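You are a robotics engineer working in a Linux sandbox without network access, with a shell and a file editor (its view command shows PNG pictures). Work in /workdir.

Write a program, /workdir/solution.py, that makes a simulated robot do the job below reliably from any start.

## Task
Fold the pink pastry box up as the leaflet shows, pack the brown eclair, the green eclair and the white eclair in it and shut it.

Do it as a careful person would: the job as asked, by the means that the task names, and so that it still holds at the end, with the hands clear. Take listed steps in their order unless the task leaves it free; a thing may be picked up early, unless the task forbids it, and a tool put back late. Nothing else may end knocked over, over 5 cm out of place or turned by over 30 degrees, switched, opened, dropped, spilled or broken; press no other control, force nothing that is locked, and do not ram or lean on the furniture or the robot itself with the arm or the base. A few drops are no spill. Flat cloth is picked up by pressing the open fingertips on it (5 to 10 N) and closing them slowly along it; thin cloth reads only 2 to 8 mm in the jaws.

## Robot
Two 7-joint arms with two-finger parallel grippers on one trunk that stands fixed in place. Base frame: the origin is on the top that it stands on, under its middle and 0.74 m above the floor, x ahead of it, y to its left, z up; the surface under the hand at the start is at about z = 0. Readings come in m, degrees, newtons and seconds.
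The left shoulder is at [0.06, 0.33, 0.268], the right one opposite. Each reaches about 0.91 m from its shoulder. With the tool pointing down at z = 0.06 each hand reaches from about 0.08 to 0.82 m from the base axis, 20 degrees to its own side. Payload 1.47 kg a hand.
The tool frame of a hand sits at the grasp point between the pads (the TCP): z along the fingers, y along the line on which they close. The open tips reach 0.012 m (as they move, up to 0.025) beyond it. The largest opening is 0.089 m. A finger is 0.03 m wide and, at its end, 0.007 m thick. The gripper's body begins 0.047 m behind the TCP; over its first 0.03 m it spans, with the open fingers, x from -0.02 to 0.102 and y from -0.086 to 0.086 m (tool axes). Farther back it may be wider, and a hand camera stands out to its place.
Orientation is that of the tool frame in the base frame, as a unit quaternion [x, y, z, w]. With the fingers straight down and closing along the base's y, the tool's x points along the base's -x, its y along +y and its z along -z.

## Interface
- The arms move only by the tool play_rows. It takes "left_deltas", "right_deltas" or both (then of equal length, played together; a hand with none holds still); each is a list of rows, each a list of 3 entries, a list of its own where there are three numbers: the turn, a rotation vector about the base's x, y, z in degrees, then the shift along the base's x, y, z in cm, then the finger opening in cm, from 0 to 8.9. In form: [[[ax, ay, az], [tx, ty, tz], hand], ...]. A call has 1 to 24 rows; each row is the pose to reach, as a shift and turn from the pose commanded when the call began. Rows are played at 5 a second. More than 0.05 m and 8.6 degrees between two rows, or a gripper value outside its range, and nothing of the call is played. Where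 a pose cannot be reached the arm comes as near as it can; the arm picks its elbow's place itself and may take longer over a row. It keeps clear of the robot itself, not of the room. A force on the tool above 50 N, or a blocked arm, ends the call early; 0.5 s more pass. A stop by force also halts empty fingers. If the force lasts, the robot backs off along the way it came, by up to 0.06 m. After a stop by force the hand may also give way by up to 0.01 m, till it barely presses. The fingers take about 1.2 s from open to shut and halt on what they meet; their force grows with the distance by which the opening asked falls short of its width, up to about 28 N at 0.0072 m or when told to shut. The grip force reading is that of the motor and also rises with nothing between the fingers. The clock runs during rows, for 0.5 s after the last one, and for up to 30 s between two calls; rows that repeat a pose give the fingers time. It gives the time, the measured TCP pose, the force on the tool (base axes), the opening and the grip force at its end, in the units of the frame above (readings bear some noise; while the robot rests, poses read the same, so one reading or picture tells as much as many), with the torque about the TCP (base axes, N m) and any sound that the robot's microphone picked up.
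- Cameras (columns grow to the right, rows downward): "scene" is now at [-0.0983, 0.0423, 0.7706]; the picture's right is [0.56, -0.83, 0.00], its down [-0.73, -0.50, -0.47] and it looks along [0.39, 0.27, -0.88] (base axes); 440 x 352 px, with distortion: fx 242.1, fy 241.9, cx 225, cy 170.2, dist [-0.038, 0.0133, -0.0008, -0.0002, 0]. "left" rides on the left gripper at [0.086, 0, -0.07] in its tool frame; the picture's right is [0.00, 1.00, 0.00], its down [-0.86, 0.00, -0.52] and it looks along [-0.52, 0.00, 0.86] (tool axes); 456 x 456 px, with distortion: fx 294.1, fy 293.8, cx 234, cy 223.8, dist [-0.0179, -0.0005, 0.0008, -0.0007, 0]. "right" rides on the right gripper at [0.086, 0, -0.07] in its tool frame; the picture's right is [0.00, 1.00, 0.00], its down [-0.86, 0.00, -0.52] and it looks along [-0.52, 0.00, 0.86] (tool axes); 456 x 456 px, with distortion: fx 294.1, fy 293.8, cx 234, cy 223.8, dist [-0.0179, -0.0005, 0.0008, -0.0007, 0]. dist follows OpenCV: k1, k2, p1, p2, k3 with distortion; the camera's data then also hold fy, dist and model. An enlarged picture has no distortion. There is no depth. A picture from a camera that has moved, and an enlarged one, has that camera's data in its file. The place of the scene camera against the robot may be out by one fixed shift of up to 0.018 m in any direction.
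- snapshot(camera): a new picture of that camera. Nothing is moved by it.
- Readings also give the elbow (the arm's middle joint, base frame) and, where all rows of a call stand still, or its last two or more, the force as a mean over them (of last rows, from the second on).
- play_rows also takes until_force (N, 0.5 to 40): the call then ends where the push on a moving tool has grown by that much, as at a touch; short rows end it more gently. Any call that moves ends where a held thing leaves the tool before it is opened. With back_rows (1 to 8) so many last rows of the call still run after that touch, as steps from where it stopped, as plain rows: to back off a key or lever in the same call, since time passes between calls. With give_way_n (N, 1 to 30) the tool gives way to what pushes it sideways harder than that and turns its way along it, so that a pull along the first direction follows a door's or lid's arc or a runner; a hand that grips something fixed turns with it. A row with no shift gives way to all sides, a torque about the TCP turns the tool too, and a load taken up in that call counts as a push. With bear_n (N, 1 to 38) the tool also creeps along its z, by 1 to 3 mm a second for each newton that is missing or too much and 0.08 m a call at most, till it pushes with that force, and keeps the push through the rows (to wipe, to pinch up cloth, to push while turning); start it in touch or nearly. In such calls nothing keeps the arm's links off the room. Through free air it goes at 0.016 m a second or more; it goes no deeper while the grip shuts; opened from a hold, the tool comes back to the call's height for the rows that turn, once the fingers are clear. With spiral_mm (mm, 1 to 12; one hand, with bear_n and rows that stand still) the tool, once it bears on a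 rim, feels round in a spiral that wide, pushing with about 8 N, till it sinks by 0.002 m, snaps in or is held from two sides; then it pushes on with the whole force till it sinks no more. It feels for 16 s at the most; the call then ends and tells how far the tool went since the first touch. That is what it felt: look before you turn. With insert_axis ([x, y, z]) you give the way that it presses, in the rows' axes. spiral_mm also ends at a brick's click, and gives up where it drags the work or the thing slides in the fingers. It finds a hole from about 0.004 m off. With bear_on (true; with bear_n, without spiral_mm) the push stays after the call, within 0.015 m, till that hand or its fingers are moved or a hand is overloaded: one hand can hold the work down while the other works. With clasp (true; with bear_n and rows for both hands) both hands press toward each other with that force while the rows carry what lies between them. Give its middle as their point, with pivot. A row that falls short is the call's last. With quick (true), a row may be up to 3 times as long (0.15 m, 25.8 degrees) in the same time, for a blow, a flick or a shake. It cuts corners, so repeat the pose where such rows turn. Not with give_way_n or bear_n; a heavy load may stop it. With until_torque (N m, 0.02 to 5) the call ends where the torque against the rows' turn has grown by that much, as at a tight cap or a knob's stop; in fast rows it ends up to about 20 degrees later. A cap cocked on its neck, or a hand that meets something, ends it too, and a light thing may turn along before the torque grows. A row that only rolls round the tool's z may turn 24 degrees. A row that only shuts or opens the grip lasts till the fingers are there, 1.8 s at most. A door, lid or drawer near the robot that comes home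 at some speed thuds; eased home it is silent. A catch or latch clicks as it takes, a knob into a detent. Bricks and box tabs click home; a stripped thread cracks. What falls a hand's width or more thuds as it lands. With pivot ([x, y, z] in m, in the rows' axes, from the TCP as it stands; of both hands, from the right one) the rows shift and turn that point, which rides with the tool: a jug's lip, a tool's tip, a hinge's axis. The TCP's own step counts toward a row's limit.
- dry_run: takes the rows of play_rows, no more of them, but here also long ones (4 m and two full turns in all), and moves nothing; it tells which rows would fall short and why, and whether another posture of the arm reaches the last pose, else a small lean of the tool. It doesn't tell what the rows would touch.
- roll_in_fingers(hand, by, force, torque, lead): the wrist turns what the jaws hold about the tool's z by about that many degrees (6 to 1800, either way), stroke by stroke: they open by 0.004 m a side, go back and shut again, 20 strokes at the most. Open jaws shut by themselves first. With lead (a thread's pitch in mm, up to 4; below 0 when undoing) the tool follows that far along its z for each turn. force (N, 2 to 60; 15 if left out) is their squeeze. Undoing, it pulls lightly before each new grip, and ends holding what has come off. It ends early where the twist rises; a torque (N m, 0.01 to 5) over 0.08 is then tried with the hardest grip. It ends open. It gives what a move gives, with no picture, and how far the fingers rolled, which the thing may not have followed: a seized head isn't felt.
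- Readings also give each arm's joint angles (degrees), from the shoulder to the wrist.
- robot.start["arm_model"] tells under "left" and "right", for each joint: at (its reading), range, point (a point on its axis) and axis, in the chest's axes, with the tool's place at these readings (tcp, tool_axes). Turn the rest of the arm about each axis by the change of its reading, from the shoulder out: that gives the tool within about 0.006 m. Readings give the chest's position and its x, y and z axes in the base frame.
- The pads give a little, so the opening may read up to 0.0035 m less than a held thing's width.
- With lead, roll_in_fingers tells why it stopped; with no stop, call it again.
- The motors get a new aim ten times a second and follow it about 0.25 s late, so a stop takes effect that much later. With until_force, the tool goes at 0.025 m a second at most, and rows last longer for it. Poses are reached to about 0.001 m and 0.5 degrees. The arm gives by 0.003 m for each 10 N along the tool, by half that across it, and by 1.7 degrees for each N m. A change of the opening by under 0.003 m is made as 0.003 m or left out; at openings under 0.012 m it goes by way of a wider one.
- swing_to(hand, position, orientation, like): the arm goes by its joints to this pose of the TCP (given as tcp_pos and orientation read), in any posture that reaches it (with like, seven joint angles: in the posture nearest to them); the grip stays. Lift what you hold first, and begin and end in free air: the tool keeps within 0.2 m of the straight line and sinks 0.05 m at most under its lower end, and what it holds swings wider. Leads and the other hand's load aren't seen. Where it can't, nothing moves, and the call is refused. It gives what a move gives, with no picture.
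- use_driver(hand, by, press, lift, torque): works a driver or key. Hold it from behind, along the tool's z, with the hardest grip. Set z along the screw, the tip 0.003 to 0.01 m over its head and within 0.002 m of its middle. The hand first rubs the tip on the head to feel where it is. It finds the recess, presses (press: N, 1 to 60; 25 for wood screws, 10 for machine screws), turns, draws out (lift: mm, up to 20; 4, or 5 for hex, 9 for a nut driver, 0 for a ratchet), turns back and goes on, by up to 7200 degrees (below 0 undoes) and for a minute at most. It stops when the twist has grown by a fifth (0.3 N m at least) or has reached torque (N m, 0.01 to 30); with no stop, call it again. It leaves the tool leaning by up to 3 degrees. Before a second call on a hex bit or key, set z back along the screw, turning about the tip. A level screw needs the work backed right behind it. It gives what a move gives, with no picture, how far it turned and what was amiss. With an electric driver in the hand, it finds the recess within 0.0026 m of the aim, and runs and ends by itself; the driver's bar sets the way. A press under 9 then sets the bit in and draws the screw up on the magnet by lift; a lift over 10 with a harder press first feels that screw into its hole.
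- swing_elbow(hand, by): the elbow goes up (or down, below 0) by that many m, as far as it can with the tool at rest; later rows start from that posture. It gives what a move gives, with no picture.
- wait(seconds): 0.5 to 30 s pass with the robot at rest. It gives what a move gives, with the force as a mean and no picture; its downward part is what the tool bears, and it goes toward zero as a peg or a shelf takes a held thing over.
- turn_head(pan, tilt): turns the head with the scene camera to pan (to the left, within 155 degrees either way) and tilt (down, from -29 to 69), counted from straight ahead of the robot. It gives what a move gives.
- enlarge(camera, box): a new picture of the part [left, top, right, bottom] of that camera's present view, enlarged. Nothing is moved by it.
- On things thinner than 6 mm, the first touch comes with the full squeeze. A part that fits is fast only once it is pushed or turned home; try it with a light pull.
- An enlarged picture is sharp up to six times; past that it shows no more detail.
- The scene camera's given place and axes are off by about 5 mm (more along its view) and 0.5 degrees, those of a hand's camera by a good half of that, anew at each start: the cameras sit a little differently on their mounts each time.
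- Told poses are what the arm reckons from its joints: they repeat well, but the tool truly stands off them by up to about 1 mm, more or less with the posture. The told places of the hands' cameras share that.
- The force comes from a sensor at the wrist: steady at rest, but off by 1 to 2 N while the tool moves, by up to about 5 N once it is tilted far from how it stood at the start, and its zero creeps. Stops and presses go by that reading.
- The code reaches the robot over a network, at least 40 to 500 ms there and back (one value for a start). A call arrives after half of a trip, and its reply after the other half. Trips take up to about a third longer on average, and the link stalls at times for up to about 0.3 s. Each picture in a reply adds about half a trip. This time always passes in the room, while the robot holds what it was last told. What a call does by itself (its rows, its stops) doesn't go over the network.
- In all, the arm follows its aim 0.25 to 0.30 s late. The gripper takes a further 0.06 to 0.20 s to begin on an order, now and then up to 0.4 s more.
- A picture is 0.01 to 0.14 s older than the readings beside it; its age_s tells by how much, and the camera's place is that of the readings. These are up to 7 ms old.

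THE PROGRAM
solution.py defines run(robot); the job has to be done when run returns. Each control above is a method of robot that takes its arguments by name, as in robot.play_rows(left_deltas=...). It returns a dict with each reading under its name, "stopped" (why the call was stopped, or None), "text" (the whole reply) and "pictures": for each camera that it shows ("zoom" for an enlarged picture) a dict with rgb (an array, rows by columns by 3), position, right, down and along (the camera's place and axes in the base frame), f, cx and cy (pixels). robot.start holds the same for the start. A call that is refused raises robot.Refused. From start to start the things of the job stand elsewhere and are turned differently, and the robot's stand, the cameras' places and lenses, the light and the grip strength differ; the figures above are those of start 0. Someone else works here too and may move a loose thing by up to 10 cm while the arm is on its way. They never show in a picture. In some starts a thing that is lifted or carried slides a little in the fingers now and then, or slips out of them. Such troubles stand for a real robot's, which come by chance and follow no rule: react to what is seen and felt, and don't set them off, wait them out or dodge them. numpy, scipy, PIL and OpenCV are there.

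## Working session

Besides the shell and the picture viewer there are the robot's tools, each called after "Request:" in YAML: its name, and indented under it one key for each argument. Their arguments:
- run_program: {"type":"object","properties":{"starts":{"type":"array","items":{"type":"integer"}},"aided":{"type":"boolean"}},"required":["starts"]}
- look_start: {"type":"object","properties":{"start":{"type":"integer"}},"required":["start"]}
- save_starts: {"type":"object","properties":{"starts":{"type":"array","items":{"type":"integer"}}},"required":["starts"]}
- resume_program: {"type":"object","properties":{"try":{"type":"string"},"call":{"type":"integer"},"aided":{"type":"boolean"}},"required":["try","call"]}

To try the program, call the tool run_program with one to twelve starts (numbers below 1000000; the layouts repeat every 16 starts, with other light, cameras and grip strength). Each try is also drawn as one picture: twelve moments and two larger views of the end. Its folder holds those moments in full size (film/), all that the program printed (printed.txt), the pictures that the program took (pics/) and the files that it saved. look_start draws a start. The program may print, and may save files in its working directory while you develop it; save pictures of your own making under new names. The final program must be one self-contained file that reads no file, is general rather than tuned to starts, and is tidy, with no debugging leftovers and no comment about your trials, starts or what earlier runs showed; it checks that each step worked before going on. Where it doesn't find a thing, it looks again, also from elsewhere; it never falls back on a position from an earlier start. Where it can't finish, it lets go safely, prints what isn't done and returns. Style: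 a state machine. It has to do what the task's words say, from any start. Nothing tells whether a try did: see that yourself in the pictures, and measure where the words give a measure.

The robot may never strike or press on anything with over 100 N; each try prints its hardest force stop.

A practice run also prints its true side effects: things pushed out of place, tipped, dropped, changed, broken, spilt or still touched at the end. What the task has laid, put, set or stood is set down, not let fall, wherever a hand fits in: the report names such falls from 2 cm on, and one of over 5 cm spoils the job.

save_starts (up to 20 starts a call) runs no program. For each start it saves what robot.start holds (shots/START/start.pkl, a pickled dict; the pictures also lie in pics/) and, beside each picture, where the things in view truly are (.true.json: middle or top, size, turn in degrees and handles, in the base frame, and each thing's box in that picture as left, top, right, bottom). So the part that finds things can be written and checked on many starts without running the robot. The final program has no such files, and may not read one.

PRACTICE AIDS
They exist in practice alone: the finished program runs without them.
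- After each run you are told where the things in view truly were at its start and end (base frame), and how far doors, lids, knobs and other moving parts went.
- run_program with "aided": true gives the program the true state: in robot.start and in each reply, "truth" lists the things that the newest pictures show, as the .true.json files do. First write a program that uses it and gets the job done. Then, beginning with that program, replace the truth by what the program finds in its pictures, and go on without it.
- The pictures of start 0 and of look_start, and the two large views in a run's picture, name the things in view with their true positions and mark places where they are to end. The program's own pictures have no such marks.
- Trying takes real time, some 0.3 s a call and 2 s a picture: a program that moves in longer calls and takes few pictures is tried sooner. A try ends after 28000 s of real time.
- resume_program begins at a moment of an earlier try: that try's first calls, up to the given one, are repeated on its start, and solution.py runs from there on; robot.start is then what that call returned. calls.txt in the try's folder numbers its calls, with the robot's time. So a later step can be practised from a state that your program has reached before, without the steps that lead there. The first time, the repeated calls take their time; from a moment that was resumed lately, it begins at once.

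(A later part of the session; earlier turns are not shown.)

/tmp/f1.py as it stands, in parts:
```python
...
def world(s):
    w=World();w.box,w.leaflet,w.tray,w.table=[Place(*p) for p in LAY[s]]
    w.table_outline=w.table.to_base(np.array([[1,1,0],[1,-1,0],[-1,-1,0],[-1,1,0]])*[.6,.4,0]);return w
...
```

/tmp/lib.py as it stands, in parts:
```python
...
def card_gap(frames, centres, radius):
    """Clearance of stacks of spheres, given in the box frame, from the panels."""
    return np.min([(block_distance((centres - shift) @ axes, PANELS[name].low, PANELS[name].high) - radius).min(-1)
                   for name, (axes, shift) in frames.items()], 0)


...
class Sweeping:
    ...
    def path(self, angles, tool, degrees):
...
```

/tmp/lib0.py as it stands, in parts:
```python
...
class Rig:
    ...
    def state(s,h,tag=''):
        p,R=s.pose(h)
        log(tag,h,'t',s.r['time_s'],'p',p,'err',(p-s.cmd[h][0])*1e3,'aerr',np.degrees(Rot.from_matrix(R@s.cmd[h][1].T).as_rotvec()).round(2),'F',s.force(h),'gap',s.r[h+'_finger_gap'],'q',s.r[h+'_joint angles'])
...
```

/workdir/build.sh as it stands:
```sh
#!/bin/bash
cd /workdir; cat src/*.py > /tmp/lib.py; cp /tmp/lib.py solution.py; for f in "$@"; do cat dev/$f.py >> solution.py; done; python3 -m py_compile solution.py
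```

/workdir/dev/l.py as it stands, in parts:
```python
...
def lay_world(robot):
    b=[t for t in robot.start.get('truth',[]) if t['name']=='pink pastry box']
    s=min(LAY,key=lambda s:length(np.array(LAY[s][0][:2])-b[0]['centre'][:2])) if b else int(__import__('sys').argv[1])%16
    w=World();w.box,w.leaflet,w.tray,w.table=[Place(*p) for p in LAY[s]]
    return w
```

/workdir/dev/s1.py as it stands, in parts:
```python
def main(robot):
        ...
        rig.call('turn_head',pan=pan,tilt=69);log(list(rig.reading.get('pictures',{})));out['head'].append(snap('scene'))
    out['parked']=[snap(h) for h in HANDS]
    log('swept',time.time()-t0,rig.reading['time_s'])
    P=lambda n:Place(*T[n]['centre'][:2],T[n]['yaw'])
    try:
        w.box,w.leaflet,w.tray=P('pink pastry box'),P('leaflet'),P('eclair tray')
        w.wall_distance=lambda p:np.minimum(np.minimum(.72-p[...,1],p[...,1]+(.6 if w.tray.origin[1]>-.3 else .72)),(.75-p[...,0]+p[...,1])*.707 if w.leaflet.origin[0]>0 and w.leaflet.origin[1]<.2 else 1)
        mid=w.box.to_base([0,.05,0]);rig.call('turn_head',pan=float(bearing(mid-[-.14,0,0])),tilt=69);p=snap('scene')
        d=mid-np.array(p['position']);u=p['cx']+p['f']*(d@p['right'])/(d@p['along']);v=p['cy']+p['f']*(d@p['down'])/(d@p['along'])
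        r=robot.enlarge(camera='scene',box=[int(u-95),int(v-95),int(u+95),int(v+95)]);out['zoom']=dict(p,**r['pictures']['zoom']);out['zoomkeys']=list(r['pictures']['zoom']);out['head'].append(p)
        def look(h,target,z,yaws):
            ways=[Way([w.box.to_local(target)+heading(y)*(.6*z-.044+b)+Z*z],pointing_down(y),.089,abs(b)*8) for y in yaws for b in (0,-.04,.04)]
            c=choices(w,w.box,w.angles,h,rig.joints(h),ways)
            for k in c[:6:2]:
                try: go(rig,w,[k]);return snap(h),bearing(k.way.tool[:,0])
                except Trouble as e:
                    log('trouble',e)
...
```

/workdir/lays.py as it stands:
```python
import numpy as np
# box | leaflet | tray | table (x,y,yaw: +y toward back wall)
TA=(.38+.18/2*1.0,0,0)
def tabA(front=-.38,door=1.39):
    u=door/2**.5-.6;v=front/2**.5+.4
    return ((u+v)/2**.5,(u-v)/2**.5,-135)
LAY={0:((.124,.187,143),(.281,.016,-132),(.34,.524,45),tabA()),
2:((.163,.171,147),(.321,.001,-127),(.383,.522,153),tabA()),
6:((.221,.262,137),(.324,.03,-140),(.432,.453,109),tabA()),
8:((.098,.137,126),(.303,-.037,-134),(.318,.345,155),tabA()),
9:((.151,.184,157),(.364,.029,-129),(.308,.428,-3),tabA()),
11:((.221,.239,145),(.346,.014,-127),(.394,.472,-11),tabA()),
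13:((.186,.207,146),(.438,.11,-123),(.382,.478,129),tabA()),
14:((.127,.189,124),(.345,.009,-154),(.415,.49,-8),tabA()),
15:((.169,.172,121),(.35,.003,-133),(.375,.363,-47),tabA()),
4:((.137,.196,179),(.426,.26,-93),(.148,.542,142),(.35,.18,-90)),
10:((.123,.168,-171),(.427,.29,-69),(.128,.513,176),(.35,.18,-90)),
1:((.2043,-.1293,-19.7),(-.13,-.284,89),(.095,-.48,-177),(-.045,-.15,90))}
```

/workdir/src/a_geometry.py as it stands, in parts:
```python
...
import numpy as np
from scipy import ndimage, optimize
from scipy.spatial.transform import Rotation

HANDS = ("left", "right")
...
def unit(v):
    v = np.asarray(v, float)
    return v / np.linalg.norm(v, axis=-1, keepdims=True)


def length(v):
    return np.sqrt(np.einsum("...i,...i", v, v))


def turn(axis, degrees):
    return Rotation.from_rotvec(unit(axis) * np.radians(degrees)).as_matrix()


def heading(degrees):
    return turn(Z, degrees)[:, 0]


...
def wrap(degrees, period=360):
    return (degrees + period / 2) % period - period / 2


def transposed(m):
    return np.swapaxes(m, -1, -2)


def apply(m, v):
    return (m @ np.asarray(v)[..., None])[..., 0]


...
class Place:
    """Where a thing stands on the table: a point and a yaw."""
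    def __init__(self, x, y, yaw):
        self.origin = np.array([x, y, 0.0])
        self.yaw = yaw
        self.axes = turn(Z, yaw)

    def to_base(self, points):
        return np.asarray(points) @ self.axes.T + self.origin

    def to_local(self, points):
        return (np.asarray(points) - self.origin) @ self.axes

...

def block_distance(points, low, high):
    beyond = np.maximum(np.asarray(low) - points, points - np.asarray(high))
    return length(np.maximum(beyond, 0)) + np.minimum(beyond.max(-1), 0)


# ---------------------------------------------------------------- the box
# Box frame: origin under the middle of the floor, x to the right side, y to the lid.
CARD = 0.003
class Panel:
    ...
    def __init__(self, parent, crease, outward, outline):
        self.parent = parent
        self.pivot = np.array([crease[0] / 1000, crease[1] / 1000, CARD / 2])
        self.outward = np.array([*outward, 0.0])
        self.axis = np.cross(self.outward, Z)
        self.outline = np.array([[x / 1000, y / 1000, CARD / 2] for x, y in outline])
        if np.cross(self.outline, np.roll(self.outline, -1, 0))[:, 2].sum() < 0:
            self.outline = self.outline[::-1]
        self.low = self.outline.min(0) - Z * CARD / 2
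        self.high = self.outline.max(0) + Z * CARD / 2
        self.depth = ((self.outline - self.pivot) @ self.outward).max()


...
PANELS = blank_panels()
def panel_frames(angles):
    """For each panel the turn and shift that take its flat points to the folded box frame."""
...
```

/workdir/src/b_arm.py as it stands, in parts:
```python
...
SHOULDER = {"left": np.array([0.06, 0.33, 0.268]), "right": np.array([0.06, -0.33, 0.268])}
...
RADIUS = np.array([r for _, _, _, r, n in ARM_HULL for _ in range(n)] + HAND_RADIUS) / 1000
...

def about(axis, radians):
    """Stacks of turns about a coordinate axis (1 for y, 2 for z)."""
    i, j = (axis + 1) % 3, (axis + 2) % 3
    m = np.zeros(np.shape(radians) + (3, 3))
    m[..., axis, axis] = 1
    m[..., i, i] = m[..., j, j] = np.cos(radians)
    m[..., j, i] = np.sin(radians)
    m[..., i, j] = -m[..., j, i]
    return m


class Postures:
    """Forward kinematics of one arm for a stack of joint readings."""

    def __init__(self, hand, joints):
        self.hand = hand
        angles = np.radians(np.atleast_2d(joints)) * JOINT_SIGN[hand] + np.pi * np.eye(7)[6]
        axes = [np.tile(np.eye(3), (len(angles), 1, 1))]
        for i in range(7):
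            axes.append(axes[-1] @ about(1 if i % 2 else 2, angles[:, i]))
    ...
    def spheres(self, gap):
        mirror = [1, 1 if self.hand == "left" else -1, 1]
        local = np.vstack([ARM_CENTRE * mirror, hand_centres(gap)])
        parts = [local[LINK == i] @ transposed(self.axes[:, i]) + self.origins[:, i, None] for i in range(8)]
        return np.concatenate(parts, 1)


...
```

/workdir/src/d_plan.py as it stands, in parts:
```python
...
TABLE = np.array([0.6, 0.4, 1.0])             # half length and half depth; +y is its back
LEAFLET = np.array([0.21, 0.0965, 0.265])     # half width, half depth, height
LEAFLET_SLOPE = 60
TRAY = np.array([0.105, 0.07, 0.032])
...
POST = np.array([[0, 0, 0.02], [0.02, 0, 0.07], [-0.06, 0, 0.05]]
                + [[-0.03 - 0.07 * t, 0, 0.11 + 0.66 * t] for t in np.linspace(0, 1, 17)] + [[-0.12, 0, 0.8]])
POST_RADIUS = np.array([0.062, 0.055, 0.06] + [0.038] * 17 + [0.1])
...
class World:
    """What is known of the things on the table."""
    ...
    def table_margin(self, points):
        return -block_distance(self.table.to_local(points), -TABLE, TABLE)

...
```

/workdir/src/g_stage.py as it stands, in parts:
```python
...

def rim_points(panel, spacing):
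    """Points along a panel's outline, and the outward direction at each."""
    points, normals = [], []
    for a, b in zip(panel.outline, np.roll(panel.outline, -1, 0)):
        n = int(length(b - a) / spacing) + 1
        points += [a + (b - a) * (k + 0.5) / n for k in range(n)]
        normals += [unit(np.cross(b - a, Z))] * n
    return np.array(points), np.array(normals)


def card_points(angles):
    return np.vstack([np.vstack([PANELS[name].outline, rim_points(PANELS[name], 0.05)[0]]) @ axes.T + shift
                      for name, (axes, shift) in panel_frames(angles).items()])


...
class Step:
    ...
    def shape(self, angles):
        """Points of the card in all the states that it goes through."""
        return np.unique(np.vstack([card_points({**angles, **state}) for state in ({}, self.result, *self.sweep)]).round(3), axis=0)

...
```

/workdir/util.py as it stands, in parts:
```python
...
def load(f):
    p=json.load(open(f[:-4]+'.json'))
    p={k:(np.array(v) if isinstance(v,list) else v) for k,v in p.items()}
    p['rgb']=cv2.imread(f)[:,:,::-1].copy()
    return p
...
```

View /workdir/view/m.png

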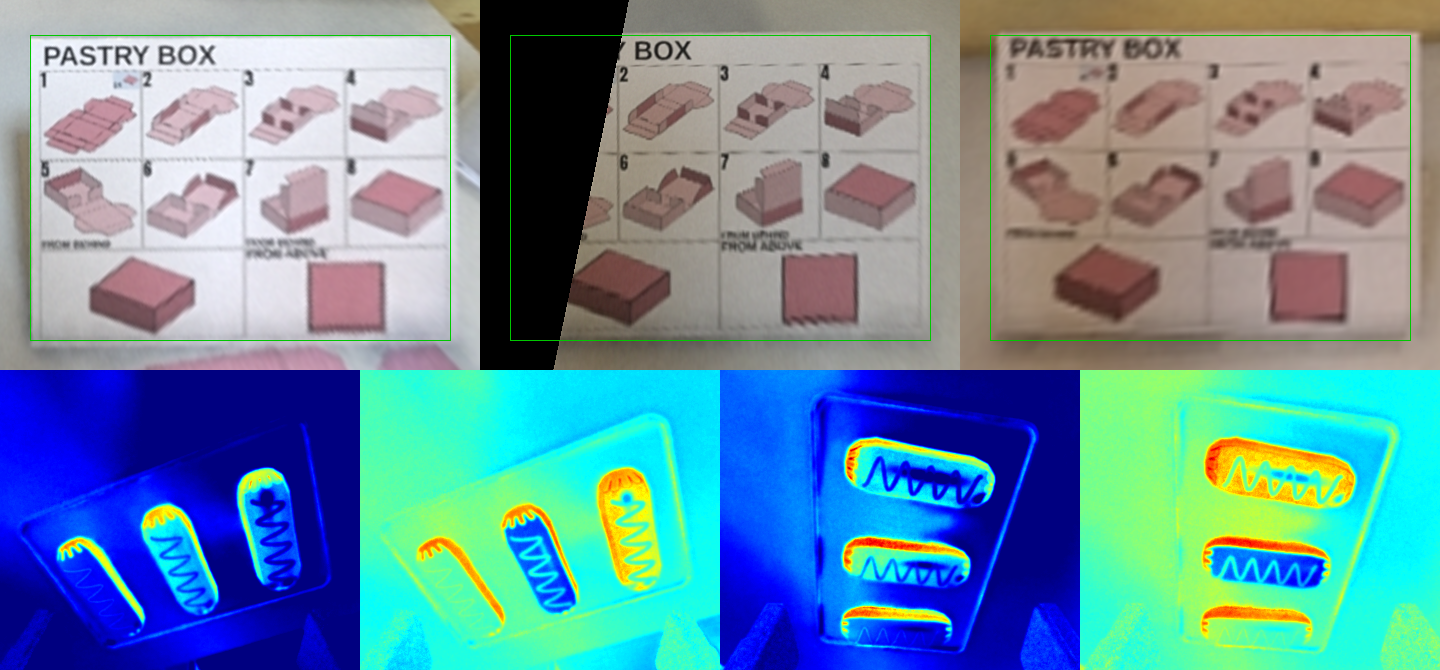

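```bash
cd /workdir && python3 - <<'E'
s=open('src/g_stage.py').read()
a=s.index('def rim_points');b=s.index('def card_points')
rim=s[a:b];open('src/g_stage.py','w').write(s[:a]+s[b:])
rim=rim.replace('(panel, spacing)','(outline, spacing)').replace('panel.outline','outline').replace("a panel's outline","an outline")
s=open('src/a_geometry.py').read()
s=s.replace('# ---------------------------------------------------------------- the box',rim+'# ---------------------------------------------------------------- the box')
s=s.replace('''def block_distance''','''def placed(points, poses):
    """The points of a thing for each of a stack of poses (x, y, yaw)."""
    return points @ transposed(about(2, np.radians(poses[:, 2]))) + (poses * [1, 1, 0])[:, None]


def grid(*ranges):
    return np.stack(np.meshgrid(*ranges, indexing="ij"), -1).reshape(-1, len(ranges))


def block_distance''').replace("        self.axes = turn(Z, yaw)\n","        self.pose = np.array([x, y, yaw], float)\n        self.axes = turn(Z, yaw)\n")
t=open('src/b_arm.py').read();a=t.index('def about');b=t.index('class Postures')
s=s.replace('def heading(',t[a:b]+'def heading(');open('src/b_arm.py','w').write(t[:a]+t[b:])
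open('src/a_geometry.py','w').write(s)
s=open('src/g_stage.py').read();open('src/g_stage.py','w').write(s.replace('rim_points(PANELS[name], ','rim_points(PANELS[name].outline, '))
E
cat > src/e_see.py <<'E'


# ---------------------------------------------------------------- seeing

ECLAIR = np.array([0.017, 0.048, 0.013])      # half sizes
ECLAIR_SPACING = 0.066


class View:
    """A picture, its camera, and how far away the robot's own parts are in it."""

    def __init__(self, camera, picture, hulls, offset):
        self.camera, self.offset = camera, offset
        self.position = np.array(picture["position"])
        self.axes = np.array([picture["right"], picture["down"], picture["along"]]).T
        self.focal = np.array([picture["f"], picture.get("fy", picture["f"])])
        self.centre = np.array([picture["cx"], picture["cy"]])
        self.lens = picture.get("dist", [0] * 5)
        self.light = np.log(cv2.GaussianBlur(np.asarray(picture["rgb"], np.float32), (0, 0), 0.7) + 3)
        red, green, blue = np.moveaxis(self.light, -1, 0)
        self.pink = np.minimum(red + blue - 2 * green, 1.5 * (red - green))
        self.warmth = red - blue
        rays = self.rays(np.moveaxis(np.indices(red.shape)[::-1, 1::4, 1::4], 0, -1) + 0.5)
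        centres = np.vstack([POST, *hulls]) - self.position
        radius = np.concatenate([POST_RADIUS, RADIUS, RADIUS]) + 0.004
        outside = length(centres) > radius + 0.012
        along = rays @ centres[outside].T
        hit = (along > 0) & (length(centres[outside]) ** 2 - along ** 2 < radius[outside] ** 2)
        self.robot_depth = cv2.resize(np.where(hit, along, 9).min(-1).astype(np.float32), red.shape[::-1],
                                      interpolation=cv2.INTER_NEAREST)

    def mount(self, offset=None):
        """The camera's true place and axes: shifts in the base's and in its own axes, and a turn."""
        offset = self.offset if offset is None else offset
        return self.position + offset[:3] + self.axes @ offset[3:6], self.axes @ Rotation.from_rotvec(offset[6:]).as_matrix()

    def bent(self, flat):
        k1, k2, p1, p2, k3 = self.lens
        r2 = np.minimum(length(flat)[..., None] ** 2, 3)
        return flat * (1 + r2 * (k1 + r2 * (k2 + r2 * k3)) + 2 * (flat @ [p2, p1])[..., None]) + r2 * [p2, p1]

    def project(self, points, offset=None):
        position, axes = self.mount(offset)
        seen = (points - position) @ axes
        flat = np.where(seen[..., 2:] > 0.02, seen[..., :2] / np.maximum(seen[..., 2:], 0.02), 9)
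        return self.bent(flat) * self.focal + self.centre

    def rays(self, pixels):
        flat = goal = (pixels - self.centre) / self.focal
        for _ in range(3):
            flat = flat + goal - self.bent(flat)
        return unit(np.concatenate([flat, np.ones_like(flat[..., :1])], -1)) @ self.mount()[1].T

    def on_level(self, pixels, height):
        position, rays = self.mount()[0], self.rays(pixels)
        return position + rays * (height - position[2]) / np.minimum(rays[..., 2:], -1e-3)

    def sees(self, points):
        return sample(self.robot_depth, self.project(points), cv2.INTER_NEAREST) > length(points - self.position)

    def uncovered(self, leaflet=None):
        """The pixels that show neither the robot nor the leaflet."""
        mask = self.robot_depth > 8
        if leaflet:
            axes, foot = leaflet.axes @ turn(X, LEAFLET_SLOPE), leaflet.to_base(-LEAFLET * Y)
            eye, rays = (self.mount()[0] - foot) @ axes, self.rays(np.moveaxis(np.indices(mask.shape)[::-1], 0, -1)) @ axes
            far = -eye[2] / rays[..., 2]
            x, y, _ = np.moveaxis(eye + rays * far[..., None], -1, 0)
            mask &= ~((far > 0) & (np.abs(x) < LEAFLET[0] + 0.01) & (y > 0) & (y < LEAFLET_FACE + 0.01))
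        return mask


def sample(image, pixels, how=cv2.INTER_LINEAR):
    """An image's values at a list or a table of pixels; zero outside it."""
    found = cv2.remap(np.asarray(image, np.float32), np.array(pixels, np.float32, ndmin=3), None, how)
    return found.reshape(pixels.shape[:-1] + image.shape[2:])


class Template:
    """Points of a thing where a colour should show (positive weight) and where it should not."""

    def __init__(self, inside, outside=np.empty((0, 3))):
        self.points = np.vstack([inside, outside])
        self.weights = np.concatenate([np.full(len(inside), 1 / len(inside)), -np.ones(len(outside)) / max(len(outside), 1)])

    def scores(self, evidence, poses):
        parts = [placed(self.points, part) for part in np.array_split(poses, len(poses) // 1000 + 1)]
        return np.concatenate([sum(sample(image, view.project(part)) @ self.weights for view, image in evidence)
                               for part in parts])

    def find(self, evidence, poses, step):
        """The best place among the poses and between them, and its score."""
        around = grid(*[(-1, 0, 1)] * 3) * step
        for keep in (60, 30, 15, 8, 4):
            around = around / 2
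            poses = poses[np.argsort(-self.scores(evidence, poses))[:keep]]
            poses = np.unique((poses[:, None] + around).reshape(-1, 3).round(6), axis=0)
        scores = self.scores(evidence, poses)
        return Place(*poses[scores.argmax()]), scores.max()


def ring_template(outline, spacing, insets, outsets):
    points, normals = rim_points(outline, spacing)
    return Template(np.vstack([points - normals * d for d in insets]), np.vstack([points + normals * d for d in outsets]))


def on_face(spots):
    """Points of the leaflet from their places on its face, in mm from the middle of its foot."""
    return np.array(spots) / 1000 @ turn(X, LEAFLET_SLOPE).T[:2] - LEAFLET * Y


def find_table(views):
    near = grid(np.linspace(0, 0.16, 6), np.linspace(-0.3, 0.3, 20), [0])
    tones = np.concatenate([sample(view.warmth, view.project(near))[view.sees(near) & (sample(view.pink, view.project(near)) < 0.15)]
                            for view in views])
    evidence = [(view, (np.exp(-((view.warmth - np.median(tones)) / 0.17) ** 2) - 0.5) * (view.uncovered() & (view.pink < 0.25)))
                for view in views]
    outline = np.array([(1, 1, 0), (-1, 1, 0), (-1, -1, 0), (1, -1, 0)]) * TABLE
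    poses = grid(np.arange(-0.6, 0.7, 0.04), np.arange(-0.6, 0.6, 0.04), np.arange(0, 180, 5))
    feet = (np.array(list(SHOULDER.values())) - (poses * [1, 1, 0])[:, None]) @ about(2, np.radians(poses[:, 2]))
    poses = poses[block_distance(feet, -TABLE, TABLE).max(1) < 0.05]
    return ring_template(outline, 0.05, (0.004, 0.015, 0.04), (0.004, 0.015, 0.04)).find(evidence, poses, (0.04, 0.04, 5))


def table_poses(world, spacing, yaws):
    spots = world.table.to_base(grid(np.arange(-TABLE[0], TABLE[0], spacing), np.arange(-TABLE[1], TABLE[1], spacing), [0]))
    return (spots[:, None] + np.outer(yaws, Z)).reshape(-1, 3)


def find_leaflet(views, poses):
    """Goes by its ten pink drawings."""
    drawings = np.vstack([grid((-152, -51, 51, 152), (141, 222)), [(-99, 48), (102, 48)]])
    inside = drawings[:, None] + [(0, 0), (-20, -5), (20, 5), (0, 15), (0, -15)]
    square = drawings[-1] + grid((-32, 0, 32), (-29, 0, 29))
    between = [grid((-200, -102, 0, 102, 200), (110, 182, 260)), grid((-152, -51, 51, 152), (95, 182, 268)),
               grid((-185, -160, -38, 10, 55, 149, 185), (20, 48, 76))]
    evidence = [(view, np.clip(view.pink - np.median(view.pink), 0, 0.35) * view.uncovered()) for view in views]
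    return Template(on_face(np.vstack([*inside, square])), on_face(np.vstack(between))).find(evidence, poses, (0.02, 0.02, 8))


def find_box(views, world, poses):
    """Lays the box, folded as it is known to be, over what is pink."""
    inside = []
    for name, (axes, shift) in panel_frames(world.angles).items():
        points, normals = rim_points(PANELS[name].outline, 0.05)
        inside.append((points - 0.003 * normals) @ axes.T + shift)
    evidence = [(view, np.clip((view.pink - 0.3) * 10, -2, 1) * view.uncovered(world.leaflet)) for view in views]
    return Template(np.vstack(inside)).find(evidence, poses, (0.025, 0.025, 8))


def find_eclairs(views, world):
    """The places of the eclairs in view, by the colour of their icing."""
    ends = [heading(a) * ECLAIR[0] + Y * np.sign(90 - abs(wrap(a - 90))) * (ECLAIR[1] - ECLAIR[0]) for a in range(15, 360, 30)]
    template = ring_template(np.array(ends) + 0.015 * Z, 0.009, (0.0015, 0.004), (0.003, 0.007))
    evidence, spots = [], []
    for view in views:
        shown = view.uncovered(world.leaflet)
        pixels = np.moveaxis(np.indices(shown.shape)[::-1], 0, -1)
        shown &= world.table_margin(view.on_level(pixels, 0)) > 0.015
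        if shown.any():
            yellow = view.light @ np.float32([0.3, 0.7, -1])
            baked = np.clip(yellow - np.median(yellow[shown]) - 0.1, 0, 0.6) * shown
            evidence.append((view, baked))
            spots.append(view.on_level(pixels[baked > 0.3], 0.015))
    cells = np.unique((np.vstack(spots) / 0.008).round(), axis=0)
    cells = np.unique((cells[:, None] + grid(range(-2, 3), range(-2, 3), [0])).reshape(-1, 3), axis=0)
    poses = (cells[:, None] * [0.008, 0.008, 0] + np.outer(range(0, 180, 12), Z)).reshape(-1, 3)
    found = []
    while len(poses) and len(found) < 4:
        place, score = template.find(evidence, poses, (0.008, 0.008, 12))
        icing = place.to_base(grid((-0.006, 0, 0.006), np.linspace(-0.03, 0.03, 15), [0.028]))
        colours = [np.median(sample(view.light, view.project(icing))[view.sees(icing)], 0) - np.median(view.light[view.uncovered()], 0)
                   for view, _ in evidence if view.sees(icing).mean() > 0.5]
        found.append((place, score / max(len(colours), 1), np.mean(colours, 0) if colours else 0 * X))
        poses = poses[block_distance(place.to_local(poses * [1, 1, 0]), -ECLAIR, ECLAIR) > 0.012]
    return found
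E
sed -i 's/^LEAFLET_SLOPE = 60/LEAFLET_SLOPE, LEAFLET_FACE = 60, 0.305/' src/d_plan.py
./build.sh; cat > /tmp/p1.py <<'E'
import sys;sys.path.insert(0,'/tmp');sys.path.insert(0,'/workdir')
from f1 import *
np.set_printoptions(precision=3,suppress=True)
V=lambda p:View(p['camera'],p,[Postures(h,p['joints'][h]).spheres(p['gap'][h])[0] for h in HANDS],np.zeros(9))
if __name__=='__main__':
  for s in (0,1,4,7):
    D=pickle.load(open(f'/workdir/runs/055_start{s}/survey.pkl','rb'));t=time.time();vs=[V(p) for p in D['head'][:5]];w=World();T=[]
    w.table,a=find_table(vs);T.append(time.time()-t)
    w.leaflet,b=find_leaflet(vs,table_poses(w,.02,range(0,360,8)));T.append(time.time()-t)
    w.box,c=find_box(vs,w,table_poses(w,.025,range(0,360,8)));T.append(time.time()-t)
    print(s,w.table.pose,round(a,2),w.leaflet.pose,round(b,2),w.box.pose,round(c,2),np.array(T));print('   ',LAY.get(s))
    print('   ',[(t['centre'][:2],t['yaw']) for t in D['truth'].values() if t['name']=='eclair'])
    for g in (vs,[V(p) for p in D['ecl'] if p]):
        if g: print('   ',*[f'{p.pose} {sc:.2f} {c} |' for p,sc,c in find_eclairs(g,w)])
E
python3 /tmp/p1.py
```

```text
0 [ 0.29   0.098 44.375] 0.74 [  0.286   0.02  226.75 ] 0.33 [  0.152   0.118 234.   ] 0.85 [2.02  5.627 8.701]
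    ((0.124, 0.187, 143), (0.281, 0.016, -132), (0.34, 0.524, 45), (0.3635786437626905, 0.17789321881345238, -135))
    [([0.293, 0.477], 42.0), ([0.34, 0.524], 45.0), ([0.387, 0.57], 48.0)]
    [ 0.339  0.527 42.375] 0.18 [-0.318 -0.123 -0.476] | [ 0.289  0.479 37.125] 0.10 [-0.631 -0.761 -0.762] | [  0.379   0.52  123.75 ] 0.08 [-0.474 -0.462 -0.579] | [ 0.381  0.573 46.125] 0.07 [0.112 0.099 0.157] |
    [ 0.342  0.524 42.75 ] 0.47 [-0.345 -0.196 -0.747] | [ 0.389  0.57  46.875] 0.28 [-0.05  -0.107 -0.2  ] | [ 0.294  0.478 41.625] 0.23 [-0.621 -0.731 -0.729] | [  0.341   0.481 135.375] 0.18 [-0.384 -0.309 -0.692] |
1 [-0.041 -0.174 89.219] 1.08 [-0.126 -0.281 89.25 ] 0.43 [  0.217  -0.112 338.25 ] 0.83 [1.831 5.541 8.76 ]
    ((0.2043, -0.1293, -19.7), (-0.13, -0.284, 89), (0.095, -0.48, -177), (-0.045, -0.15, 90))
    [([0.161, -0.476], -180.0), ([0.095, -0.48], -177.0), ([0.029, -0.484], -174.0)]
    [ 0.026 -0.472  3.   ] 0.06 [-0.07  -0.101 -0.105] | [ 0.072 -0.512  6.375] 0.07 [-0.36  -0.386 -0.353] | [ 0.099 -0.507 12.75 ] 0.06 [0. 0. 0.] |
4 [ 0.4    0.171 90.   ] 0.57 [  0.434   0.256 269.25 ] 0.47 [ 0.126  0.087 -4.5  ] 1.01 [1.902 5.284 8.367]
    ((0.137, 0.196, 179), (0.426, 0.26, -93), (0.148, 0.542, 142), (0.35, 0.18, -90))
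    [([0.2, 0.502], 139.0), ([0.148, 0.542], 142.0), ([0.096, 0.583], 145.0)]
    [ 0.071  0.526 49.5  ] 0.06 [-0.372 -0.44  -0.658] | [0.076 0.552 1.125] 0.05 [ 0.063  0.055 -0.13 ] |
    [  0.148   0.539 144.375] 0.38 [-0.391 -0.172 -0.529] | [  0.201   0.498 139.125] 0.26 [-0.757 -0.785 -0.678] | [  0.098   0.579 141.   ] 0.26 [ 0.001 -0.016 -0.017] | [ 0.194  0.531 70.875] 0.18 [-0.548 -0.572 -0.99 ] |
7 [-0.142  0.122 89.844] 1.15 [-0.172  0.019 90.75 ] 0.87 [  0.065   0.26  192.25 ] 1.32 [1.909 5.428 8.574]
    None
    [([0.058, -0.185], 12.0), ([0.121, -0.168], 15.0), ([0.185, -0.151], 18.0)]
    [ 0.132 -0.174 16.125] 0.16 [-0.349 -0.128 -0.527] | [ 0.065 -0.189 16.125] 0.07 [-0.74  -0.88  -0.853] | [  0.153  -0.139 108.   ] 0.05 [-0.261 -0.211 -0.181] | [ 0.144 -0.224 13.125] 0.05 [-0.13  -0.081 -0.05 ] |
```

```bash
cd /workdir && cat > ed.py <<'E'
"""ed.put(file,start,end,text): replace from marker start up to marker end (None = EOF)"""
def put(f,a,b,t):
    f='/workdir/'+f;s=open(f).read();i=s.index(a);j=s.index(b,i+1) if b else len(s);open(f,'w').write(s[:i]+t+s[j:])
def sub(f,*pairs):
    f='/workdir/'+f;s=open(f).read()
    for a,b in zip(pairs[::2],pairs[1::2]):
        assert a in s,(f,a);s=s.replace(a,b)
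    open(f,'w').write(s)
E
python3 - <<'E'
from ed import *
put('src/e_see.py','def find_table','def table_poses','''def find_table(views):
    """The rectangle of the table's size that has the clearest edges in the table's plane."""
    cell, size = 0.005, 461
    ticks = (np.arange(size) - size // 2) * cell
    plane = grid(ticks, ticks, [0]).reshape(size, size, 3)
    slope, count = 0, 1e-3
    for view in views:
        known = ndimage.binary_erosion(view.sees(plane), iterations=3)[..., None, None]
        flat = cv2.medianBlur(sample(view.light, view.project(plane)), 5)
        slope, count = slope + np.stack(np.gradient(flat, axis=(0, 1)), -1) * known, count + known
    slope = np.float32(slope / count)
    a, b = (TABLE[:2] / cell).round().astype(int)
    best = (0, None)
    for yaw in np.arange(0, 180, 0.75):
        axes = turn(Z, yaw)
        pixels = (plane @ axes.T)[..., 1::-1] / cell + size // 2
        u, v = (sample(np.tanh(length(slope @ np.float32(axes[:2, i])) / 0.05), pixels) for i in (0, 1))
        ends, sides = ndimage.uniform_filter1d(u - v, 2 * b, 1), ndimage.uniform_filter1d(v - u, 2 * a, 0)
        score = ends[2 * a:, b:-b] + ends[:-2 * a, b:-b] + sides[a:-a, 2 * b:] + sides[a:-a, :-2 * b]
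        if score.max() > best[0]:
            i, j = np.unravel_index(score.argmax(), score.shape)
            best = (score.max(), Place(*(axes @ plane[i + a, j + b])[:2], yaw))
    return best[::-1]


''')
put('src/e_see.py','def find_box','def find_eclairs','''def find_box(views, world, poses):
    """Lays the box, folded as it is known to be, over what is pink."""
    frames = panel_frames(world.angles)
    inside, outside = (np.vstack([(points + d * normals) @ frames[name][0].T + frames[name][1]
                                  for name, panel in PANELS.items() for points, normals in [rim_points(panel.outline, 0.06)]
                                  for d in offsets]) for offsets in ((-0.004,), (0.007, 0.02)))
    columns = outside[:, None] * [1, 1, 0] + np.outer(np.arange(0, 0.2, 0.004), Z)
    outside = outside[card_gap(frames, columns, 0) > 0.004]
    evidence = [(view, np.clip((view.pink - 0.3) * 10, -1, 1) * view.uncovered(world.leaflet)) for view in views]
    return Template(inside, outside).find(evidence, poses, (0.025, 0.025, 8))


''')
sub('src/e_see.py',"        self.warmth = red - blue\n","","        poses = poses[block_distance(place.to_local(poses * [1, 1, 0]), -ECLAIR, ECLAIR) > 0.012]",
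"        spines = place.to_local(placed(np.outer((-0.033, 0, 0.033), Y), poses))\n        poses = poses[block_distance(spines, -0.033 * Y, 0.033 * Y).min(1) > 0.027]")
E
./build.sh; python3 /tmp/p1.py | grep -v '^    [(\[N][(o]'
```

```text
0 [ 0.301  0.103 45.   ] 2.08 [  0.286   0.02  226.75 ] 0.33 [  0.04    0.074 321.25 ] 2.15 [ 5.392  9.398 13.889]
    [ 0.339  0.527 42.375] 0.18 [-0.318 -0.123 -0.476] | [ 0.289  0.479 37.125] 0.10 [-0.631 -0.761 -0.762] | [ 0.381  0.573 46.125] 0.07 [0.112 0.099 0.157] | [ 0.332  0.44  85.875] 0.04 [-0.524 -0.653 -0.739] |
    [ 0.342  0.524 42.75 ] 0.47 [-0.345 -0.196 -0.747] | [ 0.389  0.57  46.5  ] 0.28 [-0.049 -0.091 -0.182] | [ 0.294  0.478 41.625] 0.23 [-0.621 -0.731 -0.729] | [ 0.375  0.549 48.   ] 0.12 [-0.419 -0.714 -0.85 ] |
1 [-0.04 -0.17 90.  ] 2.09 [-0.126 -0.281 89.25 ] 0.43 [  0.215  -0.121 339.   ] 2.14 [ 6.131 10.122 14.447]
    [ 0.026 -0.472  3.   ] 0.06 [-0.07  -0.101 -0.105] | [ 0.072 -0.512  6.375] 0.07 [-0.36  -0.386 -0.353] | [ 0.093 -0.476  6.375] 0.06 [0. 0. 0.] | [  0.016  -0.424 144.375] 0.04 [-0.688 -0.798 -0.863] |
4 [ 0.35  0.17 90.  ] 2.23 [  0.434   0.256 269.25 ] 0.47 [ 0.129  0.079 -4.25 ] 2.68 [ 5.602  9.408 13.821]
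    [ 0.071  0.526 49.125] 0.06 [-0.374 -0.437 -0.66 ] | [ 0.072  0.555 36.375] 0.03 [-0.081 -0.124 -0.233] |
    [  0.148   0.539 144.375] 0.38 [-0.391 -0.172 -0.529] | [  0.201   0.498 139.125] 0.26 [-0.757 -0.785 -0.678] | [  0.098   0.579 141.   ] 0.26 [ 0.001 -0.016 -0.017] | [  0.213   0.472 138.   ] 0.11 [-0.032  0.081  0.257] |
7 [-0.13   0.125 90.   ] 2.05 [-0.172  0.02  90.5  ] 0.87 [ 0.086  0.149 15.5  ] 2.65 [ 5.596  9.64  14.418]
    [ 0.132 -0.174 16.125] 0.16 [-0.349 -0.128 -0.527] | [ 0.065 -0.189 16.125] 0.07 [-0.74  -0.88  -0.853] | [  0.032  -0.182 156.375] 0.02 [-0.459 -0.509 -0.43 ] | [ 0.151 -0.127 90.75 ] 0.01 [-0.252 -0.248 -0.194] |
```

```bash
cd /workdir && python3 - <<'E'
from ed import *
put('src/e_see.py','    def __init__(self, inside, outside','    def find(self','''    def __init__(self, inside, outside, strictness=1):
        self.points = np.vstack([inside, outside])
        self.weights = np.concatenate([np.full(len(inside), 1 / len(inside)), np.full(len(outside), -1 / len(outside))])
        self.strictness = strictness

    def scores(self, evidence, poses):
        found = []
        for part in np.array_split(poses, len(poses) // 500 + 1):
            points = placed(self.points, part)
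            votes = np.array([sample(image, view.project(points)) for view, image in evidence]) * self.weights
            found.append(np.minimum(votes, votes * self.strictness).sum((0, 2)))
        return np.concatenate(found)

''')
put('src/e_see.py','def find_box','def find_eclairs','''def find_box(views, world, poses):
    """Lays the box, folded as it is known to be, over what is pink."""
    frames = panel_frames(world.angles)

    def template(spacing, strictness):
        inside, outside = (np.vstack([(points + d * normals) @ axes.T + shift for name, (axes, shift) in frames.items()
                                      for points, normals in [rim_points(PANELS[name].outline, spacing)] for d in offsets])
                           for offsets in ((-0.004,), (0.006, 0.018)))
        columns = outside[:, None] * [1, 1, 0] + np.outer(np.arange(0, 0.2, 0.004), Z)
        return Template(inside, outside[card_gap(frames, columns, 0) > 0.003], strictness)

    evidence = [(view, np.clip((view.pink - 0.3) * 10, -1, 1) * view.uncovered(world.leaflet)) for view in views]
    poses = poses[np.argsort(-template(0.15, 1).scores(evidence, poses))[:600]]
    return template(0.015, 5).find(evidence, poses, (0.025, 0.025, 8))


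''')
sub('src/a_geometry.py',"        self.depth =","        self.sides = ConvexHull(self.outline[:, :2]).equations\n        self.depth =","from scipy import ndimage, optimize\n","from scipy import ndimage\nfrom scipy.spatial import ConvexHull\n")
open('src/e_see.py','a').write('''

CAMERAS = ("scene", *HANDS)
MOUNT_ERROR = np.repeat([(0.01, 0.005, 0.008), (0.0003, 0.003, 0.005), (0.0003, 0.003, 0.005)], 3)
RIMS = [rim_points(panel.outline, 0.007) for panel in PANELS.values()]
RIM_POINT, RIM_NORMAL = (np.vstack(part) for part in zip(*RIMS))
RIM_PANEL = np.repeat(np.arange(len(RIMS)), [len(points) for points, _ in RIMS])


class Shape:
    """The box in the base frame for a state: x, y, yaw and the angle of each panel."""

    def __init__(self, state):
        box = Place(*state[:3])
        axes, shifts = zip(*panel_frames(dict(zip(PANELS, state[3:]))).values())
        self.axes, self.shifts = box.axes @ np.array(axes), box.to_base(shifts)

    def at(self, panels, points):
        return apply(self.axes[panels], points) + self.shifts[panels]

    def depth(self, eye, rays):
        """How far each ray goes till it meets card."""
        nearest = np.full(rays.shape[:-1], 9.0)
        for panel, axes, shift in zip(PANELS.values(), self.axes, self.shifts):
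            start, way = (eye - shift) @ axes, rays @ axes
            far = (CARD / 2 - start[2]) / way[..., 2]
            hits = start[:2] + way[..., :2] * far[..., None]
            inside = (hits @ panel.sides[:, :2].T + panel.sides[:, 2]).max(-1) < 0.0005
            nearest = np.where(inside & (far > 0), np.minimum(nearest, far), nearest)
        return nearest


class Edges:
    """Where a picture shows the outline that a shape should have, within `reach` m of it."""

    def __init__(self, view, shape, reach):
        self.view, eye = view, view.mount()[0]
        middle = shape.at(RIM_PANEL, RIM_POINT)
        outward, up = apply(shape.axes[RIM_PANEL], RIM_NORMAL), shape.axes[RIM_PANEL, :, 2]
        across = unit(np.cross(np.cross(up, outward), middle - eye))
        across *= np.where((across * outward).sum(1) > 0, 1, -1)[:, None]
        points = RIM_POINT + np.outer(np.sign((across * up).sum(1)), Z) * CARD / 2
        corner = shape.at(RIM_PANEL, points)
        pixel = length(corner - eye) / view.focal[0]
        beside = np.array([corner + across * d for d in (0.0015, 0.002 + reach / 2, 0.003 + reach)])
        shown = (shape.depth(eye, unit(beside - eye)) > 8).all(0) & view.sees(beside).all(0) & view.sees(corner - reach * across)
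        panels, points, corner, across, pixel = (a[shown] for a in (RIM_PANEL, points, corner, across, pixel))
        found, shift = self.steps(view, corner, across, pixel, reach) if shown.any() else (shown[:0], pixel)
        self.expected = shown.sum()
        self.panels, self.points, self.pixel = panels[found], points[found], pixel[found]
        self.goal = view.project(corner + across * shift[:, None])[found]
        along = (view.project(corner + np.cross(up, outward)[shown] * 0.001) - view.project(corner))[found]
        self.normal = unit(along[:, ::-1] * [1, -1])

    @staticmethod
    def steps(view, corner, across, pixel, reach):
        half = int(reach / pixel.min() * 2) + 6
        shifts = np.outer(pixel / 2, np.arange(-half, half + 1))
        pink = sample(view.pink, view.project(corner[:, None] + across[:, None] * shifts[..., None]))
        inner, outer, shifts = pink[:, :-10], pink[:, 10:], shifts[:, 5:-5]
        drop = (pink[:, 3:-7] - pink[:, 7:-3]) * ((inner > 0.3) & (outer < 0.3) & (inner - outer > 0.2) & (np.abs(shifts) < reach))
        best = (drop / (1 + (shifts / reach) ** 2)).argmax(1)
        weight = np.maximum(drop, 0) ** 2 * (np.abs(np.arange(drop.shape[1]) - best[:, None]) < 4)
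        return drop.max(1) > 0.08, (weight * shifts).sum(1) / (weight.sum(1) + 1e-9)

    def misses(self, shape, offset):
        """In m at the card."""
        return ((self.view.project(shape.at(self.panels, self.points), offset) - self.goal) * self.normal).sum(1) * self.pixel


def fit_box(views, state, spread, offsets, known, reaches):
    """Adjusts the state and the cameras' offsets to the pictures. `known` is the offsets' information."""
    size = len(state)
    values = start = np.concatenate([state, offsets.ravel()])
    prior = np.diag(np.concatenate([spread ** -2.0, np.zeros(offsets.size)]))
    prior[size:, size:] = known
    nudges = np.concatenate([spread, MOUNT_ERROR]) * 1e-3
    for reach in reaches:
        edges = [Edges(view, Shape(values[:size]), reach) for view in views]

        def misses(at, shape=None):
            shape, mounts = shape or Shape(at[:size]), dict(zip(CAMERAS, at[size:].reshape(3, -1)))
            return np.concatenate([e.misses(shape, mounts[e.view.camera]) for e in edges])

        shape = Shape(values[:size])
        miss, noise = misses(values), np.concatenate([0.0015 + e.pixel for e in edges])
        jac = np.array([misses(values + nudge, shape if i >= size else None) - miss for i, nudge in enumerate(np.diag(nudges))]).T / nudges
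        change = 0 * values
        for _ in range(4):
            weight = 1 / (1 + ((miss + jac @ change) / (reach / 4)) ** 2) / noise ** 2
            information = prior + jac.T * weight @ jac
            change = -np.linalg.solve(information, jac.T @ (weight * miss) + prior @ (values - start))
        values = values + change
        offsets[:] = values[size:].reshape(offsets.shape)
    agreed = (np.abs(miss + jac @ change) < 0.7 * noise).sum() / max(sum(e.expected for e in edges), 1)
    return values[:size], np.linalg.inv(information), agreed
''')
E
./build.sh; cat > /tmp/p2.py <<'E'
import sys;sys.path.insert(0,'/tmp');sys.path.insert(0,'/workdir')
from f1 import *
np.set_printoptions(precision=4,suppress=True,linewidth=150)
def V(p,off): return View(p['camera'],p,[Postures(h,p['joints'][h]).spheres(p['gap'][h])[0] for h in HANDS],off[CAMERAS.index(p['camera'])])
if __name__=='__main__':
  for s in (0,4,1,7):
    off=np.zeros((3,9))
    D=pickle.load(open(f'/workdir/runs/055_start{s}/survey.pkl','rb'));vs=[V(p,off) for p in D['head'][:5]];w=World()
    w.table,a=find_table(vs);w.leaflet,b=find_leaflet(vs,table_poses(w,.02,range(0,360,8)));t=time.time()
    w.box,c=find_box(vs,w,table_poses(w,.025,range(0,360,8)));P=table_poses(w,.025,w.box.yaw+np.arange(90,270,8))
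    print(s,w.box.pose,round(c,2),'flip',find_box(vs,w,P)[1].round(2),round(time.time()-t),[(t['centre'],t['yaw']) for t in D['truth'].values() if t['name']=='pink pastry box'])
    for name,more in (('parked',D['parked']),('all',D['parked']+[p for p in D['hand'] if p])):
        off[:]=0;t=time.time()
        st,cov,ag=fit_box(vs+[V(p,off) for p in more],np.r_[w.box.pose,np.zeros(15)],np.r_[.02,.02,5,np.full(15,.01)],off,np.diag(MOUNT_ERROR**-2),(.02,.012,.008,.005,.003,.003))
        print('  ',name,st[:3],np.sqrt(np.diag(cov))[:3],round(ag,2),round(time.time()-t,1),off[1:,3:].ravel()*1e3//.1/10)
    print('   leaflet',find_leaflet(vs,w.leaflet.pose+grid(*[(-1,0,1)]*3)*[.02,.02,8])[0].pose)
E
python3 /tmp/p2.py
```

```text
0 [  0.1284   0.1834 143.5   ] 1.11 flip 0.96 6 [([0.124, 0.187, 0.002], 143.0)]
   parked [  0.1219   0.1896 143.274 ] [0.0039 0.0039 0.2796] 0.94 0.3 [ 0.3 -0.2 -0.5  0.3  0.9  0.   0.   0.   0.   0.   0.   0. ]
   all [  0.1234   0.1874 143.4554] [0.0003 0.0003 0.18  ] 0.95 0.6 [-1.  -0.5  2.  -1.1  4.5  0.3  1.4 -0.5  1.1 -1.9  0.5 -1. ]
   leaflet [  0.2839   0.0218 229.25  ]
4 [  0.1367   0.1888 178.75  ] 2.1 flip 1.77 6 [([0.137, 0.196, 0.002], 179.0)]
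   parked [  0.1383   0.195  178.8615] [0.0039 0.0039 0.2823] 0.93 0.3 [ 0.2  1.2 -0.7 -2.  -0.3 -0.6  0.   0.   0.   0.   0.   0. ]
   all [  0.1363   0.1959 178.9244] [0.0004 0.0005 0.2486] 0.93 0.4 [-2.1  0.4  0.7 -2.5 -0.6  0.3  0.   0.   0.   0.   0.   0. ]
   leaflet [  0.4313   0.2662 269.5   ]
1 [  0.2116  -0.1231 338.5   ] 1.58 flip 1.01 5 [([0.204, -0.129, 0.002], -20.0)]
   parked [  0.2043  -0.1321 339.9804] [0.003  0.0029 0.2507] 0.98 0.3 [-1.3 -0.5 -0.4  1.  -1.9 -1.3 -0.4  1.   1.5 -1.9  0.1  0.2]
   all [  0.2043  -0.1321 339.9804] [0.003  0.0029 0.2507] 0.98 0.3 [-1.3 -0.5 -0.4  1.  -1.9 -1.3 -0.4  1.   1.5 -1.9  0.1  0.2]
   leaflet [-0.1313 -0.2888 89.25  ]
7 [ 0.0833  0.1523 16.25  ] 2.18 flip 0.96 5 [([0.076, 0.149, 0.002], 16.0)]
   parked [ 0.0787  0.1528 16.1003] [0.004  0.0042 0.3049] 0.96 0.3 [-0.6 -0.1  0.5 -0.4 -1.6  0.   0.   0.   0.   0.   0.   0. ]
   all [ 0.0787  0.1528 16.1003] [0.004  0.0042 0.3049] 0.96 0.3 [-0.6 -0.1  0.5 -0.4 -1.6  0.   0.   0.   0.   0.   0.   0. ]
   leaflet [-0.1756  0.0175 90.75  ]
```

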